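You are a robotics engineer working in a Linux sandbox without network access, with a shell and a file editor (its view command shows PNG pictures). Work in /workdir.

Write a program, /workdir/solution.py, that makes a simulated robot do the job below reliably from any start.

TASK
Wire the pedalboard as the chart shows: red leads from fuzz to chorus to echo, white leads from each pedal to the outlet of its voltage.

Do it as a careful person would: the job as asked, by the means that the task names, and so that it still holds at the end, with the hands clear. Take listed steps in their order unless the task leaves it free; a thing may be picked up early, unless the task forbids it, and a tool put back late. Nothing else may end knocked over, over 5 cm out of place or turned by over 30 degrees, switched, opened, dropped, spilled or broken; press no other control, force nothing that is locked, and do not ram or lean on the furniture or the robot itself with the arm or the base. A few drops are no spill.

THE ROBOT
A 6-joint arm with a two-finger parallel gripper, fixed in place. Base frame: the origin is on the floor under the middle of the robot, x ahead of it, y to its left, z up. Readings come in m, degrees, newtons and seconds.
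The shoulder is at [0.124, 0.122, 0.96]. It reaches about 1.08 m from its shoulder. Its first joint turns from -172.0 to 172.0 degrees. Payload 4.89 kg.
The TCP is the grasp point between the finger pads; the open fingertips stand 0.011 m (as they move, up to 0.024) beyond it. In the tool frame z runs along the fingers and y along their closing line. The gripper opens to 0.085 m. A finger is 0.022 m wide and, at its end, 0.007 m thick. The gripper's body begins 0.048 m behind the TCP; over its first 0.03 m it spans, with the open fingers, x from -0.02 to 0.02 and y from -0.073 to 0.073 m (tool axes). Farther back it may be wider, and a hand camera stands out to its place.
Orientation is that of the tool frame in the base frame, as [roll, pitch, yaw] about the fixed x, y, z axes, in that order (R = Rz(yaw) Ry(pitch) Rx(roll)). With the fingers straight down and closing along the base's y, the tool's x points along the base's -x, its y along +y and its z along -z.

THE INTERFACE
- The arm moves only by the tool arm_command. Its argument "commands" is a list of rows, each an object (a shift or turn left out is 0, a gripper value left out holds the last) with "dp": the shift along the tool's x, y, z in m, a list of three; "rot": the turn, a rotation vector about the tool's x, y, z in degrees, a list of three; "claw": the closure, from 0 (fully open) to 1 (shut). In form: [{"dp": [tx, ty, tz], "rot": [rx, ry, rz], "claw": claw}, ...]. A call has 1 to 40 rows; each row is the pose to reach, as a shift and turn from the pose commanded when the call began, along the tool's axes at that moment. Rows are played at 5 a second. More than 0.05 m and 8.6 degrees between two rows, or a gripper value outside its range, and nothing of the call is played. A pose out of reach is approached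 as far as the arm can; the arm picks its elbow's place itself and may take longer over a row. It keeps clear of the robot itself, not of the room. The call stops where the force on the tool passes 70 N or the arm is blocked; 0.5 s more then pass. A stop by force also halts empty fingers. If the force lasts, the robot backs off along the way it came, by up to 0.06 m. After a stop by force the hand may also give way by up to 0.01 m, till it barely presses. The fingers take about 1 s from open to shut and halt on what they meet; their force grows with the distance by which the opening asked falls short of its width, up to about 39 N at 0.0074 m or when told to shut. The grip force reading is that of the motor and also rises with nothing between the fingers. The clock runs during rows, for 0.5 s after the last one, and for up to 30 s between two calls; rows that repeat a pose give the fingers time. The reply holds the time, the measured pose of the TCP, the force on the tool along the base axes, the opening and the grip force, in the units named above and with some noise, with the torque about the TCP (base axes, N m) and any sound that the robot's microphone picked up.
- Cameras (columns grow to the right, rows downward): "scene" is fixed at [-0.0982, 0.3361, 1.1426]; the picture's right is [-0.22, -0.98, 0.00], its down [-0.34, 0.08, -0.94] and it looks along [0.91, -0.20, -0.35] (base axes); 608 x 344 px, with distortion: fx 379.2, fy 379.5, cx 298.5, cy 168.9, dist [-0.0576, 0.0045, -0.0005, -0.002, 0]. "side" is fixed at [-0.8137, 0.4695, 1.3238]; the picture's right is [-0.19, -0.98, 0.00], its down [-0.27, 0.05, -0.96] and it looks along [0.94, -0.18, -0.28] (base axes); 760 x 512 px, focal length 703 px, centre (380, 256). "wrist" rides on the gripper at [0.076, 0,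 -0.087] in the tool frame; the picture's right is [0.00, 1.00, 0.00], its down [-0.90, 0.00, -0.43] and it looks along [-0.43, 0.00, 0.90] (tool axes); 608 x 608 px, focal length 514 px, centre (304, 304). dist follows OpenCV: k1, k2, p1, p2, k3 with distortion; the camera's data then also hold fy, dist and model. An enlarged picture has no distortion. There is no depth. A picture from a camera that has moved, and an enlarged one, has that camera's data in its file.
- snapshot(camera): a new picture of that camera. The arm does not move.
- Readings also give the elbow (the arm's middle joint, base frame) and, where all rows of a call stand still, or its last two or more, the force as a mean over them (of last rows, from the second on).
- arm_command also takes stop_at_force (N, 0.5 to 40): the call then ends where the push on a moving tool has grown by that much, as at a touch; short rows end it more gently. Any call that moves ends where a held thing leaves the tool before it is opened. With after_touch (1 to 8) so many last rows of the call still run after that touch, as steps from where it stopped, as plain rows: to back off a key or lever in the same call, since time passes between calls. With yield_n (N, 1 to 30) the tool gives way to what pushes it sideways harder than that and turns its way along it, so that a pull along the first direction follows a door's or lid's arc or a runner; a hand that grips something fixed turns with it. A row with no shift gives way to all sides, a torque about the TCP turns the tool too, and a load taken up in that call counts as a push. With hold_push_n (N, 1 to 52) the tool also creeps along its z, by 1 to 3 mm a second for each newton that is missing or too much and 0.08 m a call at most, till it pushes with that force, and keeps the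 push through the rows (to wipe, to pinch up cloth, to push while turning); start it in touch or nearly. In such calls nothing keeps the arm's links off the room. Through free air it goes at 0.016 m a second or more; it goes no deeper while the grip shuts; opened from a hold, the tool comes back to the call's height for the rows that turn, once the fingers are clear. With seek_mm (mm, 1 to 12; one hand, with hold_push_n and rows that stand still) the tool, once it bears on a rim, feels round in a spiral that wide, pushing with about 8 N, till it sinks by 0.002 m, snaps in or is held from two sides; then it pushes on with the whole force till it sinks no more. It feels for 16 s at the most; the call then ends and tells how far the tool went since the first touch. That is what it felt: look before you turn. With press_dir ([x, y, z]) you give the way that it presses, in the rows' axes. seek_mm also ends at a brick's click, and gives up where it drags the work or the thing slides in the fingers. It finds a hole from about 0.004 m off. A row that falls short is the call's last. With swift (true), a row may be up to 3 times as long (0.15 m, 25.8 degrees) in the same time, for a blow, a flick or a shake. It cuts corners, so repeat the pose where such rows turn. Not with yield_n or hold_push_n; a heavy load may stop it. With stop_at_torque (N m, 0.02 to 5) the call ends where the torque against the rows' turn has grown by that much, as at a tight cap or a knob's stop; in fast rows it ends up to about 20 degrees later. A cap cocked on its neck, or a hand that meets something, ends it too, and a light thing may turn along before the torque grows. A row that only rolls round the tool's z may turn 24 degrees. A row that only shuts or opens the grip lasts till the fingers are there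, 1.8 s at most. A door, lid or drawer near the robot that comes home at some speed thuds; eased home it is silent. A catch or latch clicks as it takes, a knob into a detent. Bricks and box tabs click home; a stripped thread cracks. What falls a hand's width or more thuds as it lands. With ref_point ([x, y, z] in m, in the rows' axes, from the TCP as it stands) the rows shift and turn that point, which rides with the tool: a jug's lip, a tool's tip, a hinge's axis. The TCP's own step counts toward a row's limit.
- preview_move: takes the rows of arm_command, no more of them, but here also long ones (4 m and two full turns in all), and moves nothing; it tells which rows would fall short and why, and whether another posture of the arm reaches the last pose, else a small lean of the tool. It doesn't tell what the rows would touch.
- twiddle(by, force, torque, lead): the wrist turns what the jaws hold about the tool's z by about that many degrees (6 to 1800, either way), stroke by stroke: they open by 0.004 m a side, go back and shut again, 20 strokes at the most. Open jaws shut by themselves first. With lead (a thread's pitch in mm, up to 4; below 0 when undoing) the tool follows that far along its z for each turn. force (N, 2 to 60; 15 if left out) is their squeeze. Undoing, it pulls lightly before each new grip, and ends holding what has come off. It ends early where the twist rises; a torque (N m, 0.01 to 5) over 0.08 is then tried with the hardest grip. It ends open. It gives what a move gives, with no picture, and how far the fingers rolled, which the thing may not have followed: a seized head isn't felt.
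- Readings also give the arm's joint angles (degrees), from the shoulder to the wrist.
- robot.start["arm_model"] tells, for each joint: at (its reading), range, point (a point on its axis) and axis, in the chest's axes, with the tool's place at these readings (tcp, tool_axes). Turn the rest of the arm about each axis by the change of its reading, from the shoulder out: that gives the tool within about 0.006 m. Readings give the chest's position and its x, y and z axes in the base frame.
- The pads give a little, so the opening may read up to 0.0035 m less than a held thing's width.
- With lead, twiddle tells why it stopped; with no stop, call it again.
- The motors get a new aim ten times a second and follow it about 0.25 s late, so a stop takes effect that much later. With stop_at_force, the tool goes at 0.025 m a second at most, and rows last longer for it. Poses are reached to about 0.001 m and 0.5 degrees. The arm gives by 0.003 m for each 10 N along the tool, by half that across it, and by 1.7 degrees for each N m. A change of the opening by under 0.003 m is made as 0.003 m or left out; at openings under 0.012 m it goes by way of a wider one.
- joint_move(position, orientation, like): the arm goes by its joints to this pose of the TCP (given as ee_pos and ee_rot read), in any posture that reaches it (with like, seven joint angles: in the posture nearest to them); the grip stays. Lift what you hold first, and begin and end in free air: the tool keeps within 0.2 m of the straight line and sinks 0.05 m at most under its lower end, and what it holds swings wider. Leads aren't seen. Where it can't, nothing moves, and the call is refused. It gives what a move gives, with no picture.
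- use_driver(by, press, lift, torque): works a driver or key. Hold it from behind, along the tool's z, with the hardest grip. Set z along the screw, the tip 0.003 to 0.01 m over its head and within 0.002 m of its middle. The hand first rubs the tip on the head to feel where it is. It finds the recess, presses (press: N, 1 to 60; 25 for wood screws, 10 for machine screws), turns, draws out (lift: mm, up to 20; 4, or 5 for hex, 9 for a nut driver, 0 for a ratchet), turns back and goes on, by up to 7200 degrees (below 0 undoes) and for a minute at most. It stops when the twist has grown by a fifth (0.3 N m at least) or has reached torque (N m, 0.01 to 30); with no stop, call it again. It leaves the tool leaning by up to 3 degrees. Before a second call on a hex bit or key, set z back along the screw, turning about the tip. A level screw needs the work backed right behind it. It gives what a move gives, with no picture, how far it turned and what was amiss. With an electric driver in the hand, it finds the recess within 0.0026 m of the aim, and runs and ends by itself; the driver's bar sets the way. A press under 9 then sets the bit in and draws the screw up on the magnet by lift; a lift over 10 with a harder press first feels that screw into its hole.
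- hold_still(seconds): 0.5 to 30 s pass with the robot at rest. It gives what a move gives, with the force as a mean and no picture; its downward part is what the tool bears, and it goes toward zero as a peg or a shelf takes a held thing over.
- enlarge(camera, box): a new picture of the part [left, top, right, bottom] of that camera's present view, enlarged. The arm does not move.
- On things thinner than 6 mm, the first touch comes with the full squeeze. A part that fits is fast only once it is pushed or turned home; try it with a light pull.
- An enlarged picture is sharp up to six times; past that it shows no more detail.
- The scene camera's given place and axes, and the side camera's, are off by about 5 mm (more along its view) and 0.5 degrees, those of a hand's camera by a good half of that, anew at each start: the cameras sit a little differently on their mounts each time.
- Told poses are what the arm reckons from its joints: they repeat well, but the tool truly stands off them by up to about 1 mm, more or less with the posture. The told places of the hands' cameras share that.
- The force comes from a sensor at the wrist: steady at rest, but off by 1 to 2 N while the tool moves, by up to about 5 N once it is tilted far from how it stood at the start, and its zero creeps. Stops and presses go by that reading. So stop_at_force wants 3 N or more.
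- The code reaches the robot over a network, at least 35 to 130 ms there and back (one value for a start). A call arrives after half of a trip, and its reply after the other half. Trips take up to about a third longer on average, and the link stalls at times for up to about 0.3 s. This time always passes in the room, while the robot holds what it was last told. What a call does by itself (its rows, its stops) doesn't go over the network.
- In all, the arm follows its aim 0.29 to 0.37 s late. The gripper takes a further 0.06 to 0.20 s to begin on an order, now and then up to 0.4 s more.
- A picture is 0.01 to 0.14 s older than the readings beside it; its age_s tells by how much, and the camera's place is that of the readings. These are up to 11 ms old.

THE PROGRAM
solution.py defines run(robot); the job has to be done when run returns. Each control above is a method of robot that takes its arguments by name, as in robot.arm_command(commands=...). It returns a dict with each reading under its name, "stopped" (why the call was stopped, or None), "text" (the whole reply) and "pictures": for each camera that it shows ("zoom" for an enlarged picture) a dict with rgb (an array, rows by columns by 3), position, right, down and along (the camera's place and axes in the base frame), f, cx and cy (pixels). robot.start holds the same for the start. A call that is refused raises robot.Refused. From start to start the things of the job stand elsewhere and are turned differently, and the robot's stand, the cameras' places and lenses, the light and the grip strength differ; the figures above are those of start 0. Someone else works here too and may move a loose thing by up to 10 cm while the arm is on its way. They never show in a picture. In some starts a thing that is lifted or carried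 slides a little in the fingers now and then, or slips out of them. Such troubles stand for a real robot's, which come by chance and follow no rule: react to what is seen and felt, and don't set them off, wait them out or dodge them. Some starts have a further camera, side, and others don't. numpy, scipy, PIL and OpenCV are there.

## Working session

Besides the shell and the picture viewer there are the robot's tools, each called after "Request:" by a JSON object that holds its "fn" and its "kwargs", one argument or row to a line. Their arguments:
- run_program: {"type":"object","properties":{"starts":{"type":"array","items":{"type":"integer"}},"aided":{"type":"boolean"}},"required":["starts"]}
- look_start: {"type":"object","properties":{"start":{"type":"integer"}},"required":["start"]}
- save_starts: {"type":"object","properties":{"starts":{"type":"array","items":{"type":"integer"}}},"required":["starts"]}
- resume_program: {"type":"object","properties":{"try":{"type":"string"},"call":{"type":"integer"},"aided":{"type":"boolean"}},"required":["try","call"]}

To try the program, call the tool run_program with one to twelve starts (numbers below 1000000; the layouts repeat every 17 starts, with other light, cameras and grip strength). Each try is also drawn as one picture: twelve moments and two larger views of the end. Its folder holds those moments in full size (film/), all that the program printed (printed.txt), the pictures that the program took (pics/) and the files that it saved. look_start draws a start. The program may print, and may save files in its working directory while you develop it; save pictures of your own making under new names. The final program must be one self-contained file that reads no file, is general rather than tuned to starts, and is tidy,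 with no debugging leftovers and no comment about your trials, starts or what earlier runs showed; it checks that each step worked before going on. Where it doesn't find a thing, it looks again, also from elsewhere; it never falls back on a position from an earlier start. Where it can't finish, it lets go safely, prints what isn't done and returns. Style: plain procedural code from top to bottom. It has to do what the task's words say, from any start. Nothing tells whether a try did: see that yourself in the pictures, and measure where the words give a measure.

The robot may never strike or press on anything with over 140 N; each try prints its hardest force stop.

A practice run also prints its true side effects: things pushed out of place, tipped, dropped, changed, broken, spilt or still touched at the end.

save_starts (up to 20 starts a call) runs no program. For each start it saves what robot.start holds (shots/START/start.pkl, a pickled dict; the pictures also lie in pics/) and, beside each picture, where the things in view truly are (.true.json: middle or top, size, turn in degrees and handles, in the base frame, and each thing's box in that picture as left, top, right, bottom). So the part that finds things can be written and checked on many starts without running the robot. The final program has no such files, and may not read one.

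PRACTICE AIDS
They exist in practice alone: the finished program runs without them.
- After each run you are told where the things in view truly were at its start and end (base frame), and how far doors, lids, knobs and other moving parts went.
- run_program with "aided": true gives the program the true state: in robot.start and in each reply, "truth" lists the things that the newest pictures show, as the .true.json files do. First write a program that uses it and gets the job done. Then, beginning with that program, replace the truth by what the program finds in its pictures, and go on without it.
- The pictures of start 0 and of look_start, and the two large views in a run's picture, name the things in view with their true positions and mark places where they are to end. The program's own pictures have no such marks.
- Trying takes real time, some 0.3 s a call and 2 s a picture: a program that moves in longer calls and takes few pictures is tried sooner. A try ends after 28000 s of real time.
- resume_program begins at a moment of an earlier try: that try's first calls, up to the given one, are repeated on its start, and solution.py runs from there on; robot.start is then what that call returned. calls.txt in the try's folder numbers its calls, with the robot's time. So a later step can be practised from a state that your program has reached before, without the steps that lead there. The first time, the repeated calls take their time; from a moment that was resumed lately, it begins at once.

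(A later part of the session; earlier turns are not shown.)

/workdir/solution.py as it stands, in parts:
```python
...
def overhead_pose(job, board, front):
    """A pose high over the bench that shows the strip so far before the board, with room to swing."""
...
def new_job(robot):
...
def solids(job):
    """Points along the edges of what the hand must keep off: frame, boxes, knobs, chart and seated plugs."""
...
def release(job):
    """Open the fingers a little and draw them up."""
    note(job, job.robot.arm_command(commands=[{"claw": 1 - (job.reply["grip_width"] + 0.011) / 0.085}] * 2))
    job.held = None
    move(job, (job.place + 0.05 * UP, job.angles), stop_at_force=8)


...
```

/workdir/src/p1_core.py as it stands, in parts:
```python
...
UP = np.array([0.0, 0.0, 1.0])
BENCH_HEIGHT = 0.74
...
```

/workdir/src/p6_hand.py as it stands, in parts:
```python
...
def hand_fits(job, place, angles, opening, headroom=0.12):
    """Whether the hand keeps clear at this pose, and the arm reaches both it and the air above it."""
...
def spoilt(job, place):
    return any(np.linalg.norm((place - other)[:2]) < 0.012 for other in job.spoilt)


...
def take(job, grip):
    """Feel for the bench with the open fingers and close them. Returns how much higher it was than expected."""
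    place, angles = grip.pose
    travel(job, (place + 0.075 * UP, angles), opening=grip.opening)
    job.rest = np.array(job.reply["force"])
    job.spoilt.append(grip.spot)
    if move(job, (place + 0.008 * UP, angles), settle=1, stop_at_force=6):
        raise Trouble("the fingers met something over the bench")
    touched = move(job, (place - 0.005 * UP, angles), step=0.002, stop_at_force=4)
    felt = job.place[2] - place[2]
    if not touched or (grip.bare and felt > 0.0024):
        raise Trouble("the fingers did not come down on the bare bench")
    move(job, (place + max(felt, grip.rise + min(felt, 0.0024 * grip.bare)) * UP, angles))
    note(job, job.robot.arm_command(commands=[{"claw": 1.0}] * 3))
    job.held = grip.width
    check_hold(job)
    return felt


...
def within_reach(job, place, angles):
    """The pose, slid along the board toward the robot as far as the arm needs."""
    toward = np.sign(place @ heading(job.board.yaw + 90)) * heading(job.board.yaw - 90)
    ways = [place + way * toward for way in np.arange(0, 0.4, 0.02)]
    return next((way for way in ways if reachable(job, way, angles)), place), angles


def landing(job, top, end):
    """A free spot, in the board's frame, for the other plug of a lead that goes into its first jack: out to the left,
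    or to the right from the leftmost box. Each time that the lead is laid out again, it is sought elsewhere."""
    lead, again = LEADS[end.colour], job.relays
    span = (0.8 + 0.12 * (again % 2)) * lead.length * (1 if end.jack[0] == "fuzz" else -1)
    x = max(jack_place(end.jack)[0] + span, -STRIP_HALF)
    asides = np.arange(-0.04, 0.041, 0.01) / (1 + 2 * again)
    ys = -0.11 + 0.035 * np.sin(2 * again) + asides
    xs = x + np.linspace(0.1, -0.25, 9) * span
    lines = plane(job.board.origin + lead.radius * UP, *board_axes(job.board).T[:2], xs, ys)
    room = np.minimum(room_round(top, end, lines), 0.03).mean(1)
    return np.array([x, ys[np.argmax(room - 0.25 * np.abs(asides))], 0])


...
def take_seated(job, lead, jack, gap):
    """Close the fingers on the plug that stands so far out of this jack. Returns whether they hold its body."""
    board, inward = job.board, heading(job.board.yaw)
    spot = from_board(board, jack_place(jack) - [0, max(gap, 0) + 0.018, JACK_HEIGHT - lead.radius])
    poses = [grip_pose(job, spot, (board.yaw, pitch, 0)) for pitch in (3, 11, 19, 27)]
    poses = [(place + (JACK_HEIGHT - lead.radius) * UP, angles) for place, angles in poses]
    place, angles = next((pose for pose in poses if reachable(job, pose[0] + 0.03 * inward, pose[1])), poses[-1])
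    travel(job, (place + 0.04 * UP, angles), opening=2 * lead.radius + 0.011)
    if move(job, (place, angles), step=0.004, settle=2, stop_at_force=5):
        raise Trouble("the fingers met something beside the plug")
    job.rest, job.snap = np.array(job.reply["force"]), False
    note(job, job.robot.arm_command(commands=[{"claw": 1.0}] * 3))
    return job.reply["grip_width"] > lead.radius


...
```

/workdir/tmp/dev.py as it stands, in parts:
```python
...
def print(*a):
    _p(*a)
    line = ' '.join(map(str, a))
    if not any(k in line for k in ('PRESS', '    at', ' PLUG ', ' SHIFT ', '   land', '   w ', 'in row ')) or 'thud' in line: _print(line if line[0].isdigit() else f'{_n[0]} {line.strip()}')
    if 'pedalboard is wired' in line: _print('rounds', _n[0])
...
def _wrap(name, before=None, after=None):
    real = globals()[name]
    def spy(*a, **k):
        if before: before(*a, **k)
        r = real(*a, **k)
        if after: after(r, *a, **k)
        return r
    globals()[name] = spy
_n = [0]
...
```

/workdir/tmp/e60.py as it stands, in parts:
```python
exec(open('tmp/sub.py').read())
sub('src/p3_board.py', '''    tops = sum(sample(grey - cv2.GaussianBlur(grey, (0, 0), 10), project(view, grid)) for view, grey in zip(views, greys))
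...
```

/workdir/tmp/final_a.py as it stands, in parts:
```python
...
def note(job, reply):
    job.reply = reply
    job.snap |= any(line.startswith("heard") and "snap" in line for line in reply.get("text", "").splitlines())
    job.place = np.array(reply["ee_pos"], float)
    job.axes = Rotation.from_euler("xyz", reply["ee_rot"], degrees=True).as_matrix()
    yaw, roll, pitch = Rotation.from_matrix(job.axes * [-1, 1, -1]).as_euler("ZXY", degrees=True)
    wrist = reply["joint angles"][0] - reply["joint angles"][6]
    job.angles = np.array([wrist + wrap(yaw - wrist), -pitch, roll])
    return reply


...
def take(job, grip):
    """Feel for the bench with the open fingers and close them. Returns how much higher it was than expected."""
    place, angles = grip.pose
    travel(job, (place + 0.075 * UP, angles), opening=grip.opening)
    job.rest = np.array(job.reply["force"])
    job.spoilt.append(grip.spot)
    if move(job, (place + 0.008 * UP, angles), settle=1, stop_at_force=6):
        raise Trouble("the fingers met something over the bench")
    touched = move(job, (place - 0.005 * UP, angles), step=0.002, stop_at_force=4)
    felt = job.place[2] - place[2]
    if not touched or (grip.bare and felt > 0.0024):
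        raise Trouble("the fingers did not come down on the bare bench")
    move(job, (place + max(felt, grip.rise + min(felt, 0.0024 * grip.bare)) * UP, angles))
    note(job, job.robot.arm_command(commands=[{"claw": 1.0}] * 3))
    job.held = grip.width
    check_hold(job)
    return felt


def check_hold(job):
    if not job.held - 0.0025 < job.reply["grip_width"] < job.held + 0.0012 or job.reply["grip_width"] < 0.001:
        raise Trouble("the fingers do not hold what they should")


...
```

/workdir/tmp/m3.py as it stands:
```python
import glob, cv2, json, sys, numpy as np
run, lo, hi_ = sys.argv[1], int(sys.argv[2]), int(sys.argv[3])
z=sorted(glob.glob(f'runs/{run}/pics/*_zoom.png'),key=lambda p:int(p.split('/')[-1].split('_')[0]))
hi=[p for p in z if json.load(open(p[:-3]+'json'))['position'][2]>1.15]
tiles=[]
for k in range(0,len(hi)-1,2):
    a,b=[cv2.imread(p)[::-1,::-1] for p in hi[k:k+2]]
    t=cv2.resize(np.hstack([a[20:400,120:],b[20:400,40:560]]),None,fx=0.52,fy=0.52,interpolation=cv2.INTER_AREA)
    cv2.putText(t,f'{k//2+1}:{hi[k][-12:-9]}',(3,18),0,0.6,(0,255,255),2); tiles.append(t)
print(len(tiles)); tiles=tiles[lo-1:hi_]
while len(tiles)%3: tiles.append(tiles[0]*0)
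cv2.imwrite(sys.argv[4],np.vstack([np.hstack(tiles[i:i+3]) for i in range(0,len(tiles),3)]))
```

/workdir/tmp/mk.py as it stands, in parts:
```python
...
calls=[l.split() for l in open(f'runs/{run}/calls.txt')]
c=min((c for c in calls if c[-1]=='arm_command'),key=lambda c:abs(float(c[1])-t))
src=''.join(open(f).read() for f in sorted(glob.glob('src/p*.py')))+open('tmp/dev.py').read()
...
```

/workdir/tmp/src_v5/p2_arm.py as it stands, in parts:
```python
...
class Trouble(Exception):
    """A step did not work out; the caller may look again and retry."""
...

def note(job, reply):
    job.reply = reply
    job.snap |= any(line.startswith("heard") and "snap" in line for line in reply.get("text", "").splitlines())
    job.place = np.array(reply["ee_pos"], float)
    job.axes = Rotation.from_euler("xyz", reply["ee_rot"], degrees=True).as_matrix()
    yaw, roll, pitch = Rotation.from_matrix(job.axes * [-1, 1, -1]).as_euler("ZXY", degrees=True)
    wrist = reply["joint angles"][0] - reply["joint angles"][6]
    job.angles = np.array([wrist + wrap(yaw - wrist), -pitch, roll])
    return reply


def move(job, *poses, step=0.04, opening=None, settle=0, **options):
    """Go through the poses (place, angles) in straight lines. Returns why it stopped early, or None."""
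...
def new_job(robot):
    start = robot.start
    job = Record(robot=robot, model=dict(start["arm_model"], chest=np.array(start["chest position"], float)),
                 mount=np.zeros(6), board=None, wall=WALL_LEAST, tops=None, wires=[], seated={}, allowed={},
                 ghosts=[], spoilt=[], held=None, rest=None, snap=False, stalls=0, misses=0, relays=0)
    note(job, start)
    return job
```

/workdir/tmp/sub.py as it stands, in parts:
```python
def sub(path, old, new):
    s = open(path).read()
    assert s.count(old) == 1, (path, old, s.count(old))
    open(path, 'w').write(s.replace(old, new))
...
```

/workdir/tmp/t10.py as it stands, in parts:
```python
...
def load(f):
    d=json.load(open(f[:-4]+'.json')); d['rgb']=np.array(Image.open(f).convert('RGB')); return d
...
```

View /workdir/tmp/a.png

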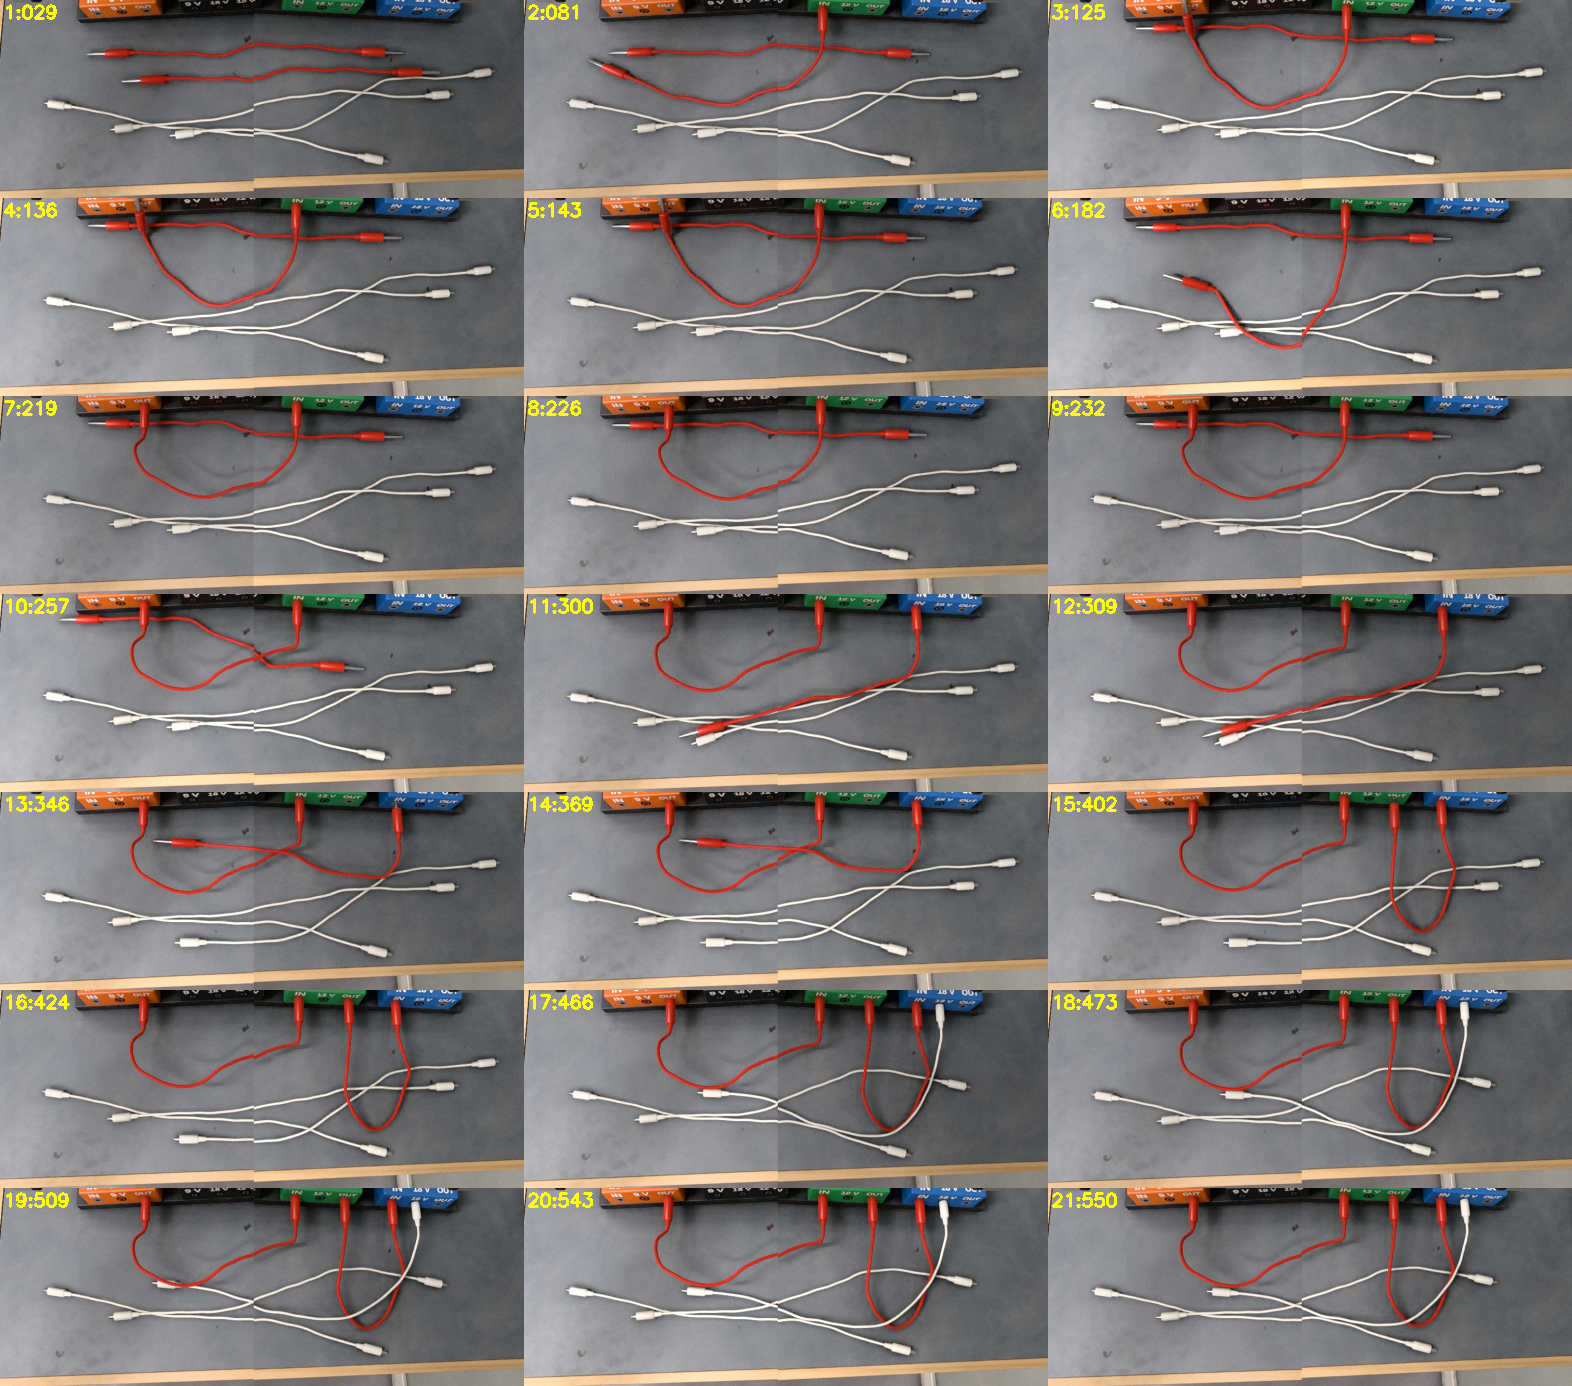

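```bash
cd /workdir && python3 tmp/m3.py 027_start117 22 27 tmp/a.png; ls runs/027_start117/pics | sort -n | awk -F_ '$1>540 && $1<700' | grep png | tr '\n' ' '
```

```text
67
543_zoom.png 545_zoom.png 547_zoom.png 550_zoom.png 552_zoom.png 585_zoom.png 587_zoom.png 621_zoom.png 623_zoom.png 625_zoom.png 627_zoom.png 629_zoom.png 660_zoom.png 662_zoom.png 664_zoom.png 666_zoom.png 668_zoom.png 691_zoom.png 693_zoom.png 694_scene.png 696_wrist.png 698_wrist.png 
```

View /workdir/tmp/a.png

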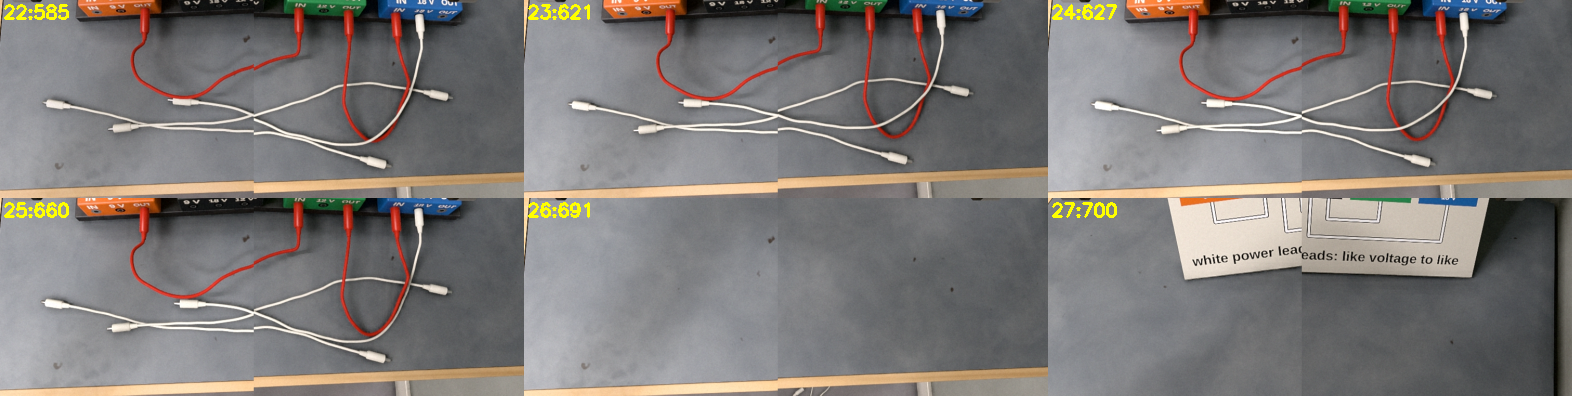

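```bash
cd /workdir && awk '$1>=655 && $1<=696' runs/027_start117/calls.txt | tr '\n' ';' | sed 's/arm_command/A/g'; echo; cat tmp/mk.py | head -40; ls -a runs/027_start117; cat runs/027_start117/pics/691_zoom.json | head -c 600
```

```text
655 1616.4 s snapshot;656 1617.3 s snapshot;657 1618.2 s A;658 1623.9 s A;659 1623.9 s snapshot;660 1624.3 s snapshot;661 1629.0 s A;662 1629.1 s snapshot;663 1629.4 s snapshot;664 1635.0 s A;665 1635.1 s snapshot;666 1641.1 s A;667 1641.2 s snapshot;668 1643.1 s A;669 1643.2 s snapshot;670 1647.1 s A;671 1647.2 s snapshot;672 1648.6 s A;673 1652.5 s A;674 1652.6 s enlarge;675 1654.5 s A;676 1654.5 s enlarge;677 1654.6 s snapshot;678 1655.0 s snapshot;679 1657.9 s A;680 1657.9 s snapshot;681 1661.4 s A;682 1661.5 s snapshot;683 1663.8 s A;684 1663.9 s snapshot;685 1666.6 s A;686 1666.7 s enlarge;687 1668.5 s A;688 1668.6 s enlarge;689 1668.7 s snapshot;690 1669.0 s snapshot;691 1671.9 s A;692 1672.0 s snapshot;693 1675.4 s A;694 1675.5 s snapshot;695 1677.9 s A;696 1678.0 s snapshot;
"""mk.py RUN ROUND [body.py]: solution.py that goes on from that round of that run"""
import sys,pickle,glob,re,numpy as np
run,n=sys.argv[1],int(sys.argv[2]); d=pickle.load(open(f'runs/{run}/{n:02d}s.pkl','rb'))
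t=float(re.search(rf'--- round {n} t=([\d.]+)',open(f'runs/{run}/moves.txt').read())[1])
calls=[l.split() for l in open(f'runs/{run}/calls.txt')]
c=min((c for c in calls if c[-1]=='arm_command'),key=lambda c:abs(float(c[1])-t))
src=''.join(open(f).read() for f in sorted(glob.glob('src/p*.py')))+open('tmp/dev.py').read()
body=open(sys.argv[3]).read() if len(sys.argv)>3 else '    print(wire_board(job))\n'
model={k:(np.asarray(v).tolist()) for k,v in d['model'].items()}
src+=f'''

def run(robot):
    robot.start.setdefault("arm_model", {model!r})
    robot.start.setdefault("chest position", {model['chest']!r})
    robot.start["pictures"] = robot.snapshot(camera="wrist")["pictures"]
    job = new_job(robot)
    job.model = {model!r}; job.model["chest"] = np.array(job.model["chest"])
    job.mount = np.array({d['mount'].tolist()!r}); job.board = Record(origin=np.array({d['board'][0].tolist()!r}), yaw={float(d['board'][1])!r})
    job.seated = {d['seated']!r}; job.allowed = dict.fromkeys(job.seated, HOME_GAP)
    job.wall = {float(d.get('wall',0.44))!r}
    job.wires = [Record(colour=c, jacks=j) for c, j in {d['wires']!r}]
{body}'''
open('solution.py','w').write(src); print(run,'call',c[0])
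.
..
calls.txt
film
film.png
pics
printed.txt
solution.py
{"position": [0.5559, 0.0556, 1.341], "right": [-0.6743, 0.7275, 0.1269], "down": [0.7296, 0.6293, 0.2678], "along": [0.1149, 0.2731, -0.9551], "f": 822.6, "cx": 121.6, "cy": 467.2, "age_s": 0.037}
```

```bash
cd /workdir && n=$(awk '$4=="snapshot" && $1>40 {print $1; exit}' runs/027_start117/calls.txt); echo first late snapshot $n; awk -v n=$n '$1>=n-40 && $1<=n' runs/027_start117/calls.txt | tr '\n' ';' | sed 's/arm_command/A/g'; cp solution.py tmp/final_a.py
```

```text
first late snapshot 631
591 1516.6 s A;592 1519.3 s A;593 1520.1 s A;594 1521.6 s A;595 1524.3 s A;596 1525.2 s A;597 1528.9 s A;598 1529.0 s enlarge;599 1530.8 s A;600 1530.9 s enlarge;601 1537.3 s A;602 1537.4 s enlarge;603 1539.6 s A;604 1539.6 s enlarge;605 1542.6 s A;606 1542.7 s enlarge;607 1545.8 s A;608 1549.3 s A;609 1551.2 s A;610 1552.0 s A;611 1553.7 s A;612 1557.3 s A;613 1558.2 s A;614 1559.4 s A;615 1560.7 s A;616 1562.0 s A;617 1563.1 s A;618 1564.6 s A;619 1567.2 s A;620 1569.2 s A;621 1571.8 s A;622 1574.5 s A;623 1575.4 s A;624 1577.3 s A;625 1580.0 s A;626 1580.9 s A;627 1584.2 s A;628 1584.2 s enlarge;629 1585.9 s A;630 1586.0 s enlarge;631 1586.2 s snapshot;
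```

```bash
cd /workdir && cat src/p1_core.py src/p2_arm.py > solution.py && cat >> solution.py <<'EOF'

def run(robot):
    job = Record(robot=robot, snap=False)
    note(job, robot.start)
    n = [0]
    def show(tag, pics=("wrist", "scene")):
        r = job.reply
        print(tag, r["time_s"], np.round(job.place, 3), job.angles.round(), r["force"], r["grip_width"], [l for l in r.get("text", "").splitlines() if l.startswith("heard")], r.get("stopped"))
        for c in pics:
            cv2.imwrite(f"d{n[0]}_{c}.jpg", np.array(robot.snapshot(camera=c)["pictures"][c]["rgb"])[:, :, ::-1])
        n[0] += 1
    show("start")
    note(job, robot.arm_command(commands=[{"claw": 1 - (job.reply["grip_width"] + 0.011) / 0.085}] * 2)); show("open")
    move(job, (job.place + 0.05 * UP, job.angles), stop_at_force=8); show("up5")
    move(job, (np.r_[job.place[:2], 0.89], job.angles)); show("up15")
    a, b = job.place, np.array([0.52, 0.03, 1.24])
    for k in range(1, 7):
        move(job, (a + (b - a) * k / 6, job.angles), opening=0.085); show(f"way{k}", ("wrist",) if k > 2 else ("wrist", "scene"))
EOF
```

```text
(no output)
```

Request:
{"fn": "resume_program", "kwargs": {
  "try": "027_start117",
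  "call": 623
}}

```text
start 117: the program ran to its end; ended at 1591 s after 25 calls; force stops 0; side effects: none; picture: runs/028_start117/film.png
truly, at the start (base frame, m): patch lead middle [0.694, 0.179, 0.743]; patch plug middle [0.558, 0.326, 0.746], turned 45.0 degrees; patch plug middle [0.831, 0.031, 0.746], turned 45.0 degrees; patch lead middle [0.705, 0.114, 0.743]; patch plug middle [0.564, 0.256, 0.746], turned 48.0 degrees; patch plug middle [0.847, -0.029, 0.746], turned -151.0 degrees; power lead middle [0.577, 0.134, 0.742]; power plug middle [0.449, 0.332, 0.746], turned -151.0 degrees; power plug middle [0.705, -0.063, 0.746], turned -151.0 degrees; power lead middle [0.73, 0.024, 0.742]; power plug middle [0.545, 0.162, 0.746], turned 92.0 degrees; power plug middle [0.922, -0.105, 0.746], turned -130.0 degrees; power lead middle [0.674, 0.081, 0.743]; power plug middle [0.493, 0.232, 0.746], turned 145.0 degrees; power plug middle [0.847, -0.078, 0.746], turned 62.0 degrees
truly, at the end (base frame, m): patch lead middle [0.742, -0.103, 0.763]; patch plug middle [0.766, 0.009, 0.783], turned -29.0 degrees; patch plug middle [0.828, -0.025, 0.782], turned -31.0 degrees; patch lead middle [0.568, 0.033, 0.825]; patch plug middle [0.704, 0.044, 0.784], turned -36.0 degrees; patch plug middle [0.519, 0.148, 0.787], turned -29.0 degrees; power lead middle [0.576, 0.133, 0.742]; power plug middle [0.449, 0.331, 0.746], turned -147.0 degrees; power plug middle [0.705, -0.064, 0.746], turned 37.0 degrees; power lead middle [0.681, -0.06, 0.752]; power plug middle [0.856, -0.047, 0.781], turned -92.0 degrees; power plug middle [0.609, 0.091, 0.785], turned -7.0 degrees; power lead middle [0.676, 0.082, 0.743]; power plug middle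 [0.481, 0.212, 0.745], turned -128.0 degrees; power plug middle [0.845, -0.074, 0.746], turned 34.0 degrees
start 1575.4 [0.698 0.227 0.801] [43.  3.  0.] [-5.0, -2.6, 2.9] 0.0115 [] None
open 1577.5 [0.698 0.227 0.801] [43.  3.  0.] [-0.9, -0.4, 0.8] 0.0225 [] None
up5 1580.4 [0.698 0.227 0.85 ] [43.  3.  0.] [-1.1, -0.6, -1.5] 0.0225 [] None
up15 1581.4 [0.697 0.226 0.884] [43.  3.  0.] [-2.4, -2.4, -12.1] 0.0231 [] None
way1 1583.3 [0.669 0.195 0.943] [43.  3.  1.] [3.3, 1.8, -14.3] 0.0832 [] None
way2 1585.4 [0.637 0.161 1.008] [43.  3.  0.] [0.2, 0.0, 0.0] 0.0853 [] None
way3 1587.5 [0.609 0.128 1.063] [43.  3.  0.] [0.2, 0.8, -0.1] 0.0853 [] None
way4 1588.7 [0.578 0.095 1.121] [43.  3.  0.] [0.1, 1.1, -0.2] 0.0853 [] None
way5 1589.9 [0.549 0.063 1.181] [43.  3.  0.] [-0.2, -0.3, 0.3] 0.0853 [] None
way6 1591.0 [0.52  0.029 1.24 ] [43.  3.  0.] [0.5, 0.6, -0.1] 0.0853 [] None
```

```bash
cd /workdir && cp tmp/final_a.py solution.py && python3 - <<'EOF'
import cv2, numpy as np
R='runs/028_start117/'
w=[cv2.resize(cv2.imread(R+f'd{k}_wrist.jpg'),(380,380),interpolation=cv2.INTER_AREA) for k in (0,2,3,4)]
s=[cv2.imread(R+f'd{k}_scene.jpg') for k in (0,2,3,4)]
print(s[0].shape)
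s=[cv2.resize(i[40:260,120:400],(380,299),interpolation=cv2.INTER_CUBIC) for i in s]
cv2.imwrite('tmp/a.png',np.vstack([np.hstack(w),np.hstack(s)]))
EOF
```

```text
(344, 608, 3)
```

View /workdir/tmp/a.png

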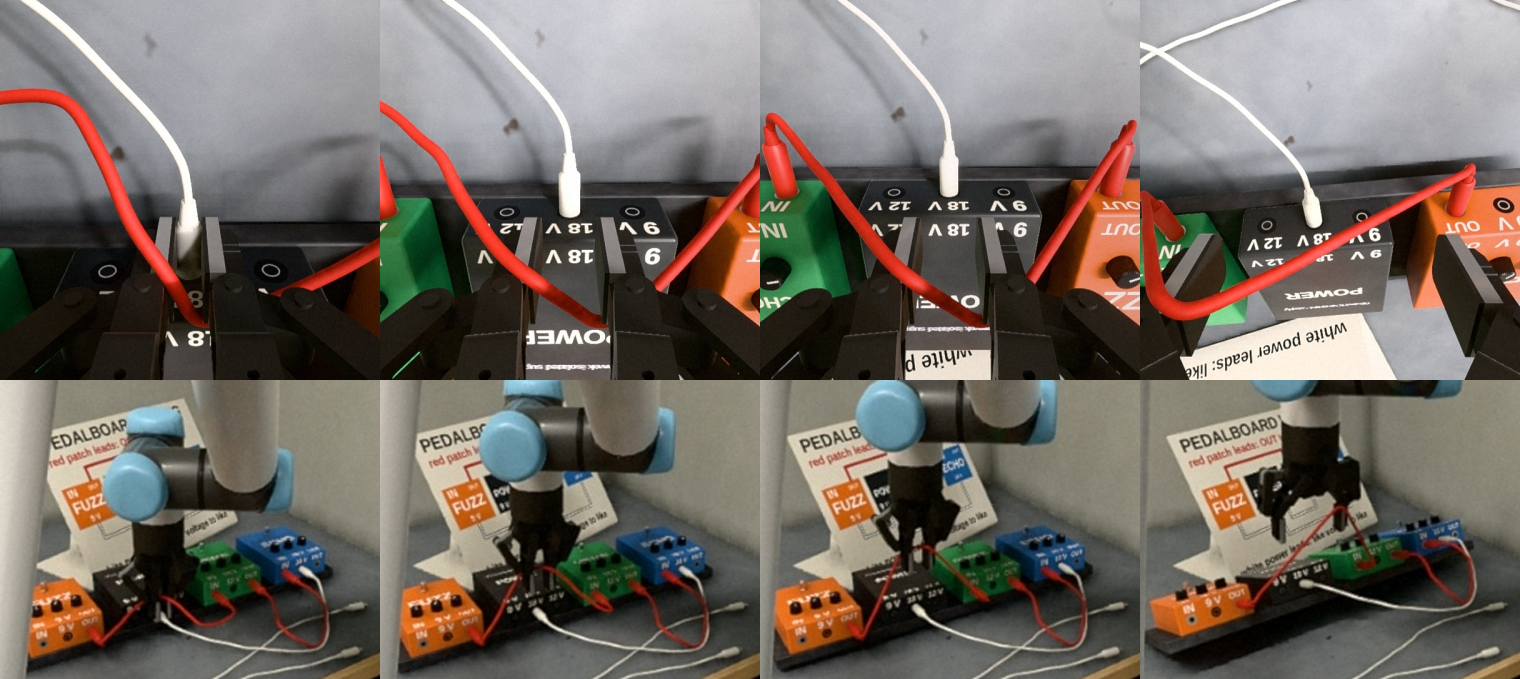

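```bash
cd /workdir && cat > tmp/diag_head.py <<'EOF'

def run(robot):
    job = Record(robot=robot, snap=False)
    note(job, robot.start)
    n = [0]
    def show(tag, pics=("wrist",)):
        r = job.reply
        print(tag, r["time_s"], np.round(job.place, 3), job.angles.round(), r["force"], r["grip_width"], [l for l in r.get("text", "").splitlines() if l.startswith("heard")], (r.get("stopped") or "")[:30])
        for c in pics:
            cv2.imwrite(f"d{n[0]}_{c}.jpg", np.array(robot.snapshot(camera=c)["pictures"][c]["rgb"])[:, :, ::-1])
        n[0] += 1
    note(job, robot.arm_command(commands=[{"claw": 1 - (job.reply["grip_width"] + 0.011) / 0.085}] * 2))
    move(job, (job.place + 0.05 * UP, job.angles), stop_at_force=8); show("up5", ())
EOF
cat src/p1_core.py src/p2_arm.py tmp/diag_head.py > solution.py; cat >> solution.py <<'EOF'
    low, angles = job.place, job.angles
    note(job, robot.arm_command(commands=[{"claw": 0.0}] * 3)); show("wide")
    for turn in (0, 60, -60):
        move(job, (low, angles), stop_at_force=8)
        move(job, (low, angles + [turn, 0, 0]), stop_at_force=6); show(f"turn{turn}")
        s = move(job, (np.r_[low[:2], 1.04], job.angles), stop_at_force=4); show("rise")
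        if not s: break
EOF
python3 - <<'EOF'
import cv2, numpy as np
R='/workdir/runs/027_start117/pics/'
cv2.imwrite('/workdir/tmp/b.png',np.hstack([cv2.resize(cv2.imread(R+f'{k}_zoom.png'),(400,400),interpolation=cv2.INTER_AREA) for k in (625,664,666,668)]))
EOF
```

```text
(no output)
```

Request:
{"fn": "resume_program", "kwargs": {
  "try": "027_start117",
  "call": 623
}}

```text
start 117: the program ran to its end; ended at 1598 s after 14 calls; force stops 0; side effects: none; picture: runs/029_start117/film.png
truly, at the start (base frame, m): patch lead middle [0.694, 0.179, 0.743]; patch plug middle [0.558, 0.326, 0.746], turned 45.0 degrees; patch plug middle [0.831, 0.031, 0.746], turned 45.0 degrees; patch lead middle [0.705, 0.114, 0.743]; patch plug middle [0.564, 0.256, 0.746], turned 48.0 degrees; patch plug middle [0.847, -0.029, 0.746], turned -151.0 degrees; power lead middle [0.577, 0.134, 0.742]; power plug middle [0.449, 0.332, 0.746], turned -151.0 degrees; power plug middle [0.705, -0.063, 0.746], turned -151.0 degrees; power lead middle [0.73, 0.024, 0.742]; power plug middle [0.545, 0.162, 0.746], turned 92.0 degrees; power plug middle [0.922, -0.105, 0.746], turned -130.0 degrees; power lead middle [0.674, 0.081, 0.743]; power plug middle [0.493, 0.232, 0.746], turned 145.0 degrees; power plug middle [0.847, -0.078, 0.746], turned 62.0 degrees
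truly, at the end (base frame, m): patch lead middle [0.762, 0.015, 0.766]; patch plug middle [0.825, 0.104, 0.781], turned -47.0 degrees; patch plug middle [0.873, 0.053, 0.781], turned -47.0 degrees; patch lead middle [0.666, 0.219, 0.82]; patch plug middle [0.776, 0.157, 0.781], turned -45.0 degrees; patch plug middle [0.632, 0.312, 0.781], turned -47.0 degrees; power lead middle [0.576, 0.133, 0.742]; power plug middle [0.449, 0.332, 0.746], turned -147.0 degrees; power plug middle [0.704, -0.064, 0.746], turned 36.0 degrees; power lead middle [0.731, 0.05, 0.757]; power plug middle [0.894, 0.023, 0.781], turned -111.0 degrees; power plug middle [0.7, 0.231, 0.781], turned -45.0 degrees; power lead middle [0.675, 0.085, 0.742]; power plug middle [0.493, 0.232, 0.746], turned 48.0 degrees; power plug middle [0.846, -0.07, 0.746], turned -148.0 degrees; pedalboard middle [0.813, 0.239, 0.781], turned -47.0 degrees
up5 1580.0 [0.698 0.227 0.85 ] [43.  3.  0.] [-1.0, 0.4, -0.8] 0.0225 [] 
wide 1582.1 [0.699 0.226 0.85 ] [43.  3.  0.] [1.1, -1.5, -1.7] 0.0844 [] 
turn0 1584.0 [0.698 0.227 0.85 ] [43.  3.  0.] [0.7, -2.1, -1.3] 0.0844 [] 
rise 1585.8 [0.698 0.226 0.866] [43.  3. -0.] [0.0, -3.2, -3.5] 0.084 [] stopped in row 1: the force on
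turn60 1589.7 [0.698 0.227 0.851] [103.   3.   0.] [0.1, 0.3, 0.5] 0.0853 [] 
rise 1598.0 [0.698 0.227 1.04 ] [103.   3.   0.] [0.1, -0.1, -0.2] 0.0853 []
```

View /workdir/tmp/b.png

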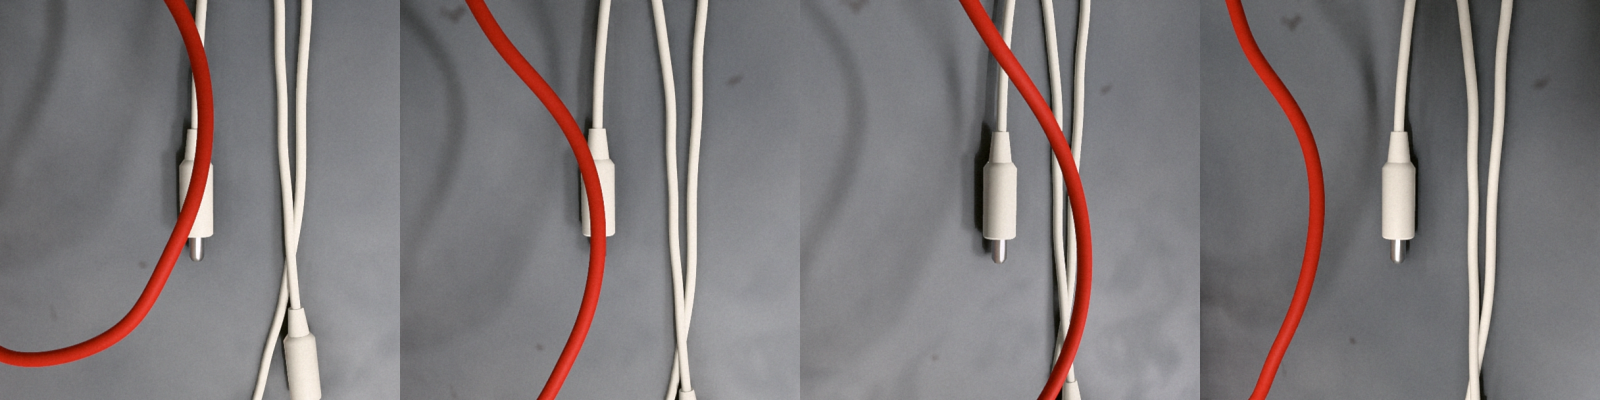

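```bash
cd /workdir && cp tmp/final_a.py solution.py && python3 - <<'EOF'
import glob,re,numpy as np
F=[];n=0
for f in sorted(glob.glob('runs/02[2-5]_*/moves.txt')):
    rows=[]
    for l in open(f):
        m=re.match(r'([\d.]+) \[([^\]]*)\] \[([^\]]*)\] F\[([^\]]*)\] w([\d.]+) (\[.*?\]) ?(.*)',l)
        if m: rows.append((float(m[1]),np.fromstring(m[2],sep=' '),np.fromstring(m[4],sep=' '),float(m[5]),m[7]))
    for a,b in zip(rows,rows[1:]):
        d=b[1]-a[1]
        if d[2]>15 and np.hypot(*d[:2])<3 and b[3]>0.015 and a[1][2]<125:
            n+=1; F.append(np.linalg.norm(b[2]))
            if F[-1]>3.2 or b[4]: print(f[5:16],b[0],a[1][2],b[1],b[2],b[4][:40])
print(n,np.percentile(F,[50,90,99,100]).round(1))
EOF
grep -n "def travel" -A12 src/p2_arm.py; grep -n "within_reach\|hand_fits(job" src/*.py | cut -c1-60
```

```text
887 [0.8 1.5 2.2 2.6]
83:def travel(job, pose, opening=None, height=0.15):
84-    """Take the empty hand to a pose, over everything on the bench."""
85-    place, angles = pose
86-    level = BENCH_HEIGHT + height
87-    ways = [(job.place + UP * (level - job.place[2]), job.angles)] if job.place[2] < level - 0.005 else []
88-    if ways and move(job, *ways):
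89-        raise Trouble("the hand met something on its way up")
90-    ways = [(place + UP * (level - place[2]), angles)] if place[2] < level - 0.005 else []
91-    if move(job, *ways, pose, opening=opening, settle=3):
92-        raise Trouble("the hand met something on its way")
93-
94-
95-def look(job, box=None):
src/p5_look.py:42:        if hand_fits(job, *pose, 0.04, hea
src/p6_hand.py:19:def hand_fits(job, place, angles, opening,
src/p6_hand.py:69:            if bare and hand_fits(job, *po
src/p6_hand.py:95:        if covered(top, spot, yaw, radius,
src/p6_hand.py:159:        if all(hand_fits(job, start + par
src/p6_hand.py:188:def within_reach(job, place, angles):
src/p6_hand.py:224:    draw(job, [first] + [within_reach(job
src/p6_hand.py:255:        if abs(x) < STRIP_HALF and -0.2 <
```

```bash
cd /workdir && cat > tmp/e61.py <<'EOF'
exec(open('tmp/sub.py').read())
s = open('src/p6_hand.py').read()
i = s.index('def within_reach'); j = s.index('def landing')
within = s[i:j]
open('src/p6_hand.py', 'w').write(s[:i] + s[j:])
sub('src/p2_arm.py', 'def note(job, reply):', within + 'def note(job, reply):')
sub('src/p2_arm.py', '''def travel(job, pose, opening=None, height=0.15):
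    """Take the empty hand to a pose, over everything on the bench."""
''', '''def withdraw(job):
    """Draw the empty hand up from among the cables by feel. If one hangs on a finger, slacken it and turn out of it,
    first back toward the heading with which the hand went down."""
    floor, angles = job.place[2], job.angles
    back = np.array([np.copysign(1, job.went_down - angles[0]), 0, 0])
    for turn, opening in ((70, 0.03), (110, 0.085), (-60, 0.085), (0, 0.085)):
        levels = np.maximum(BENCH_HEIGHT + np.array([0.145, 0.27]), job.place[2])
        ways = [within_reach(job, np.r_[job.place[:2], level], job.angles) for level in levels]
        if "force" not in (move(job, *ways, stop_at_force=4) or ""):
            job.went_down = None
            return
        slack = np.r_[job.place[:2], max(job.place[2] - 0.025, floor)]
        move(job, (slack, job.angles), stop_at_force=8)
        if hand_fits(job, slack, angles + turn * back, opening):
            move(job, (slack, angles + turn * back), opening=opening, stop_at_force=6)
    raise Trouble("a cable hangs on the hand")


def travel(job, pose, opening=None, height=0.15):
    """Take the empty hand to a pose, over everything on the bench."""
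    if job.went_down is not None:
        withdraw(job)
''')
sub('src/p2_arm.py', '''ghosts=[], spoilt=[], held=None, rest=None, snap=False, stalls=0, misses=0, relays=0)''',
 '''ghosts=[], spoilt=[], held=None, went_down=None, rest=None, snap=False, stalls=0, misses=0, relays=0)''')
sub('src/p6_hand.py', '''    job.rest = np.array(job.reply["force"])
    job.spoilt.append(grip.spot)
''', '''    job.rest, job.went_down = np.array(job.reply["force"]), angles[0]
    job.spoilt.append(grip.spot)
''')
sub('src/p6_hand.py', '''    travel(job, (place + 0.04 * UP, angles), opening=2 * lead.radius + 0.011)
''', '''    travel(job, (place + 0.04 * UP, angles), opening=2 * lead.radius + 0.011)
    job.went_down = angles[0]
''')
EOF
python3 tmp/e61.py && awk 'length>120 {print FILENAME": "FNR": "length}' src/p*.py
cat >> tmp/dev.py <<'EOF'
_w = [0]
_wrap('withdraw', before=lambda job: _w.__setitem__(0, len(_log)), after=lambda r, job: len(_log) - _w[0] > 1 and print(_n[0], 'UNHOOKED after', len(_log) - _w[0], 'calls'))
EOF
python3 - <<'EOF'
import pickle,glob,numpy as np
d=pickle.load(open(sorted(glob.glob('/workdir/runs/025_start*/01s.pkl'))[0],'rb'))
print(d['model'].keys())
st=glob.glob('/workdir/shots/*/start.pkl'); print(len(st), [s for s in st if '/117/' in s or '/15/' in s])
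EOF
```

```text
dict_keys(['at', 'range', 'point', 'axis', 'slides', 'tcp', 'tool_axes', 'chest'])
17 ['/workdir/shots/15/start.pkl']
```

Request:
{"fn": "save_starts", "kwargs": {
  "starts": [117]
}}

```text
shots/117: start.pkl, pics/000_scene.true.json, pics/000_wrist.true.json, pics/000_side.true.json
```

```bash
cd /workdir && cat > tmp/mk117.py <<'EOF'
import pickle,glob,sys,numpy as np
s=pickle.load(open('shots/117/start.pkl','rb'))
model={k:np.asarray(v).tolist() for k,v in s['arm_model'].items()}
src=''.join(open(f).read() for f in sorted(glob.glob('src/p*.py')))
src+=f'''
_note = note
def note(job, r):
    _note(job, r); print(r["time_s"], np.round(job.place, 3), job.angles.round(), r["force"], r["grip_width"], (r.get("stopped") or "")[:60]); return r
def run(robot):
    robot.start["arm_model"] = {model!r}; robot.start["chest position"] = {list(s['chest position'])!r}
    job = new_job(robot)
    job.board = Record(origin=np.array([0.7588, 0.1888, 0.74]), yaw=43.0)
    job.seated = {{("fuzz", 1): "red", ("chorus", -1): "red", ("chorus", 1): "red", ("echo", -1): "red", ("echo", 0): "white", ("supply", 0): "white"}}
    job.solids = solids(job); job.went_down = {sys.argv[1]}
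    release(job)
    for _ in range(3):
        try:
            travel(job, overhead_pose(job, job.board, 0.16), opening=0.085); break
        except Trouble as t: print(t)
'''
open('solution.py','w').write(src)
EOF
python3 tmp/mk117.py 133.0
```

```text
(no output)
```

Request:
{"fn": "resume_program", "kwargs": {
  "try": "027_start117",
  "call": 623
}}

```text
start 117: the program ran to its end; ended at 1596 s after 7 calls; force stops 0; side effects: none; picture: runs/031_start117/film.png
truly, at the start (base frame, m): patch lead middle [0.694, 0.179, 0.743]; patch plug middle [0.558, 0.326, 0.746], turned 45.0 degrees; patch plug middle [0.831, 0.031, 0.746], turned 45.0 degrees; patch lead middle [0.705, 0.114, 0.743]; patch plug middle [0.564, 0.256, 0.746], turned 48.0 degrees; patch plug middle [0.847, -0.029, 0.746], turned -151.0 degrees; power lead middle [0.577, 0.134, 0.742]; power plug middle [0.449, 0.332, 0.746], turned -151.0 degrees; power plug middle [0.705, -0.063, 0.746], turned -151.0 degrees; power lead middle [0.73, 0.024, 0.742]; power plug middle [0.545, 0.162, 0.746], turned 92.0 degrees; power plug middle [0.922, -0.105, 0.746], turned -130.0 degrees; power lead middle [0.674, 0.081, 0.743]; power plug middle [0.493, 0.232, 0.746], turned 145.0 degrees; power plug middle [0.847, -0.078, 0.746], turned 62.0 degrees
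truly, at the end (base frame, m): patch lead middle [0.762, 0.015, 0.766]; patch plug middle [0.825, 0.104, 0.781], turned -47.0 degrees; patch plug middle [0.873, 0.053, 0.781], turned -47.0 degrees; patch lead middle [0.665, 0.211, 0.822]; patch plug middle [0.776, 0.157, 0.781], turned -45.0 degrees; patch plug middle [0.632, 0.312, 0.781], turned -47.0 degrees; power lead middle [0.576, 0.133, 0.742]; power plug middle [0.449, 0.332, 0.746], turned -147.0 degrees; power plug middle [0.704, -0.064, 0.746], turned 36.0 degrees; power lead middle [0.731, 0.05, 0.757]; power plug middle [0.894, 0.023, 0.781], turned -111.0 degrees; power plug middle [0.7, 0.231, 0.781], turned -45.0 degrees; power lead middle [0.675, 0.085, 0.742]; power plug middle [0.493, 0.232, 0.746], turned 48.0 degrees; power plug middle [0.846, -0.07, 0.746], turned -148.0 degrees
1575.4 [0.698 0.227 0.801] [43.  3.  0.] [-5.0, -2.6, 2.9] 0.0115 
1577.3 [0.698 0.227 0.801] [43.  3.  0.] [-0.8, -0.2, 0.6] 0.0225 
1580.0 [0.698 0.227 0.85 ] [43.  3.  0.] [-1.0, 0.4, -0.8] 0.0225 
1581.6 [0.698 0.226 0.862] [43.  3.  0.] [-1.4, -0.2, -2.5] 0.0225 stopped in row 1: the force on the tool changed by as much a
1582.7 [0.698 0.227 0.851] [43.  3.  0.] [-0.6, -0.9, -0.5] 0.0225 
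1585.4 [0.697 0.226 0.85 ] [113.   3.   0.] [-0.5, 0.5, -0.1] 0.0304 
1592.5 [0.698 0.226 1.01 ] [113.   3.   0.] [0.6, -0.1, -0.2] 0.0304 
1596.2 [0.602 0.097 1.237] [ 43. -10.   0.] [0.0, 0.8, 0.6] 0.0853
```

```bash
cd /workdir && python3 tmp/mk117.py -47.0
```

```text
(no output)
```

Request:
{"fn": "resume_program", "kwargs": {
  "try": "027_start117",
  "call": 623
}}

```text
start 117: the program ran to its end; ended at 1604 s after 12 calls; force stops 0; side effects: none; picture: runs/032_start117/film.png
truly, at the start (base frame, m): patch lead middle [0.694, 0.179, 0.743]; patch plug middle [0.558, 0.326, 0.746], turned 45.0 degrees; patch plug middle [0.831, 0.031, 0.746], turned 45.0 degrees; patch lead middle [0.705, 0.114, 0.743]; patch plug middle [0.564, 0.256, 0.746], turned 48.0 degrees; patch plug middle [0.847, -0.029, 0.746], turned -151.0 degrees; power lead middle [0.577, 0.134, 0.742]; power plug middle [0.449, 0.332, 0.746], turned -151.0 degrees; power plug middle [0.705, -0.063, 0.746], turned -151.0 degrees; power lead middle [0.73, 0.024, 0.742]; power plug middle [0.545, 0.162, 0.746], turned 92.0 degrees; power plug middle [0.922, -0.105, 0.746], turned -130.0 degrees; power lead middle [0.674, 0.081, 0.743]; power plug middle [0.493, 0.232, 0.746], turned 145.0 degrees; power plug middle [0.847, -0.078, 0.746], turned 62.0 degrees
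truly, at the end (base frame, m): patch lead middle [0.762, 0.015, 0.766]; patch plug middle [0.825, 0.104, 0.781], turned -47.0 degrees; patch plug middle [0.873, 0.053, 0.781], turned -47.0 degrees; patch lead middle [0.668, 0.214, 0.825]; patch plug middle [0.776, 0.157, 0.781], turned -44.0 degrees; patch plug middle [0.632, 0.312, 0.781], turned -47.0 degrees; power lead middle [0.576, 0.133, 0.742]; power plug middle [0.449, 0.332, 0.746], turned -147.0 degrees; power plug middle [0.704, -0.064, 0.746], turned 36.0 degrees; power lead middle [0.731, 0.05, 0.757]; power plug middle [0.894, 0.023, 0.781], turned -111.0 degrees; power plug middle [0.7, 0.231, 0.781], turned -45.0 degrees; power lead middle [0.675, 0.085, 0.742]; power plug middle [0.493, 0.232, 0.746], turned 48.0 degrees; power plug middle [0.846, -0.07, 0.746], turned -148.0 degrees
1575.4 [0.698 0.227 0.801] [43.  3.  0.] [-5.0, -2.6, 2.9] 0.0115 
1577.3 [0.698 0.227 0.801] [43.  3.  0.] [-0.8, -0.2, 0.6] 0.0225 
1580.0 [0.698 0.227 0.85 ] [43.  3.  0.] [-1.0, 0.4, -0.8] 0.0225 
1581.6 [0.698 0.226 0.862] [43.  3.  0.] [-1.4, -0.2, -2.5] 0.0225 stopped in row 1: the force on the tool changed by as much a
1582.7 [0.698 0.227 0.851] [43.  3.  0.] [-0.6, -0.9, -0.5] 0.0225 
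1585.0 [0.696 0.226 0.846] [-2.  3.  0.] [-2.8, -1.2, -3.4] 0.0283 stopped in row 9: the force on the tool changed by as much a
1586.3 [0.696 0.225 0.85 ] [-2.  3.  0.] [-2.9, -0.4, -4.6] 0.0283 stopped in row 1: the force on the tool changed by as much a
1587.2 [0.696 0.226 0.85 ] [-2.  3.  0.] [-2.6, -0.8, -4.9] 0.0283 
1588.4 [0.695 0.225 0.852] [-2.  3.  0.] [-3.7, -0.9, -5.1] 0.0283 stopped in row 1: the force on the tool changed by as much a
1589.3 [0.696 0.226 0.85 ] [-2.  3.  0.] [-3.4, -0.2, -4.6] 0.0283 
1593.4 [0.696 0.225 0.852] [103.   3.  -0.] [0.4, 0.2, 0.5] 0.0853 
1600.4 [0.696 0.225 1.01 ] [103.   3.  -0.] [-0.2, -0.6, -0.6] 0.0853 
1603.7 [0.601 0.096 1.236] [ 43. -10.   0.] [0.6, 0.6, 0.4] 0.0853
```

```bash
cd /workdir && cat > tmp/e62.py <<'EOF'
exec(open('tmp/sub.py').read())
sub('src/p2_arm.py', '''    job.snap |= any(line.startswith("heard") and "snap" in line for line in reply.get("text", "").splitlines())
''', '''    heard = " ".join(line for line in reply.get("text", "").splitlines() if line.startswith("heard"))
    job.snap |= "snap" in heard
    if "thud" in heard:
        print("something was heard to fall")
''')
sub('src/p2_arm.py', '''        slack = np.r_[job.place[:2], max(job.place[2] - 0.025, floor)]
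''', '''        print("a cable has caught on the hand")
        slack = np.r_[job.place[:2], max(job.place[2] - 0.025, floor)]
''')
sub('src/p2_arm.py', '''raise Trouble("a cable hangs on the hand")''', '''raise Trouble("the hand does not come free of the cable")''')
sub('src/p6_hand.py', '''    check_hold(job)
    return felt
''', '''    check_hold(job, "the fingers did not close on what they should")
    return felt
''')
sub('src/p6_hand.py', '''def check_hold(job):''', '''def check_hold(job, complaint="the lead has slipped in the fingers or out of them"):''')
sub('src/p6_hand.py', '''raise Trouble("the fingers do not hold what they should")''', '''raise Trouble(complaint)''')
EOF
python3 tmp/e62.py && ./build.sh && awk 'length>120 {print FILENAME": "FNR": "length}' solution.py; python3 -c "import solution" && cp solution.py tmp/final_b.py && diff tmp/final_a.py tmp/final_b.py | grep -c '^[<>]'
```

```text
1370 solution.py
51
```

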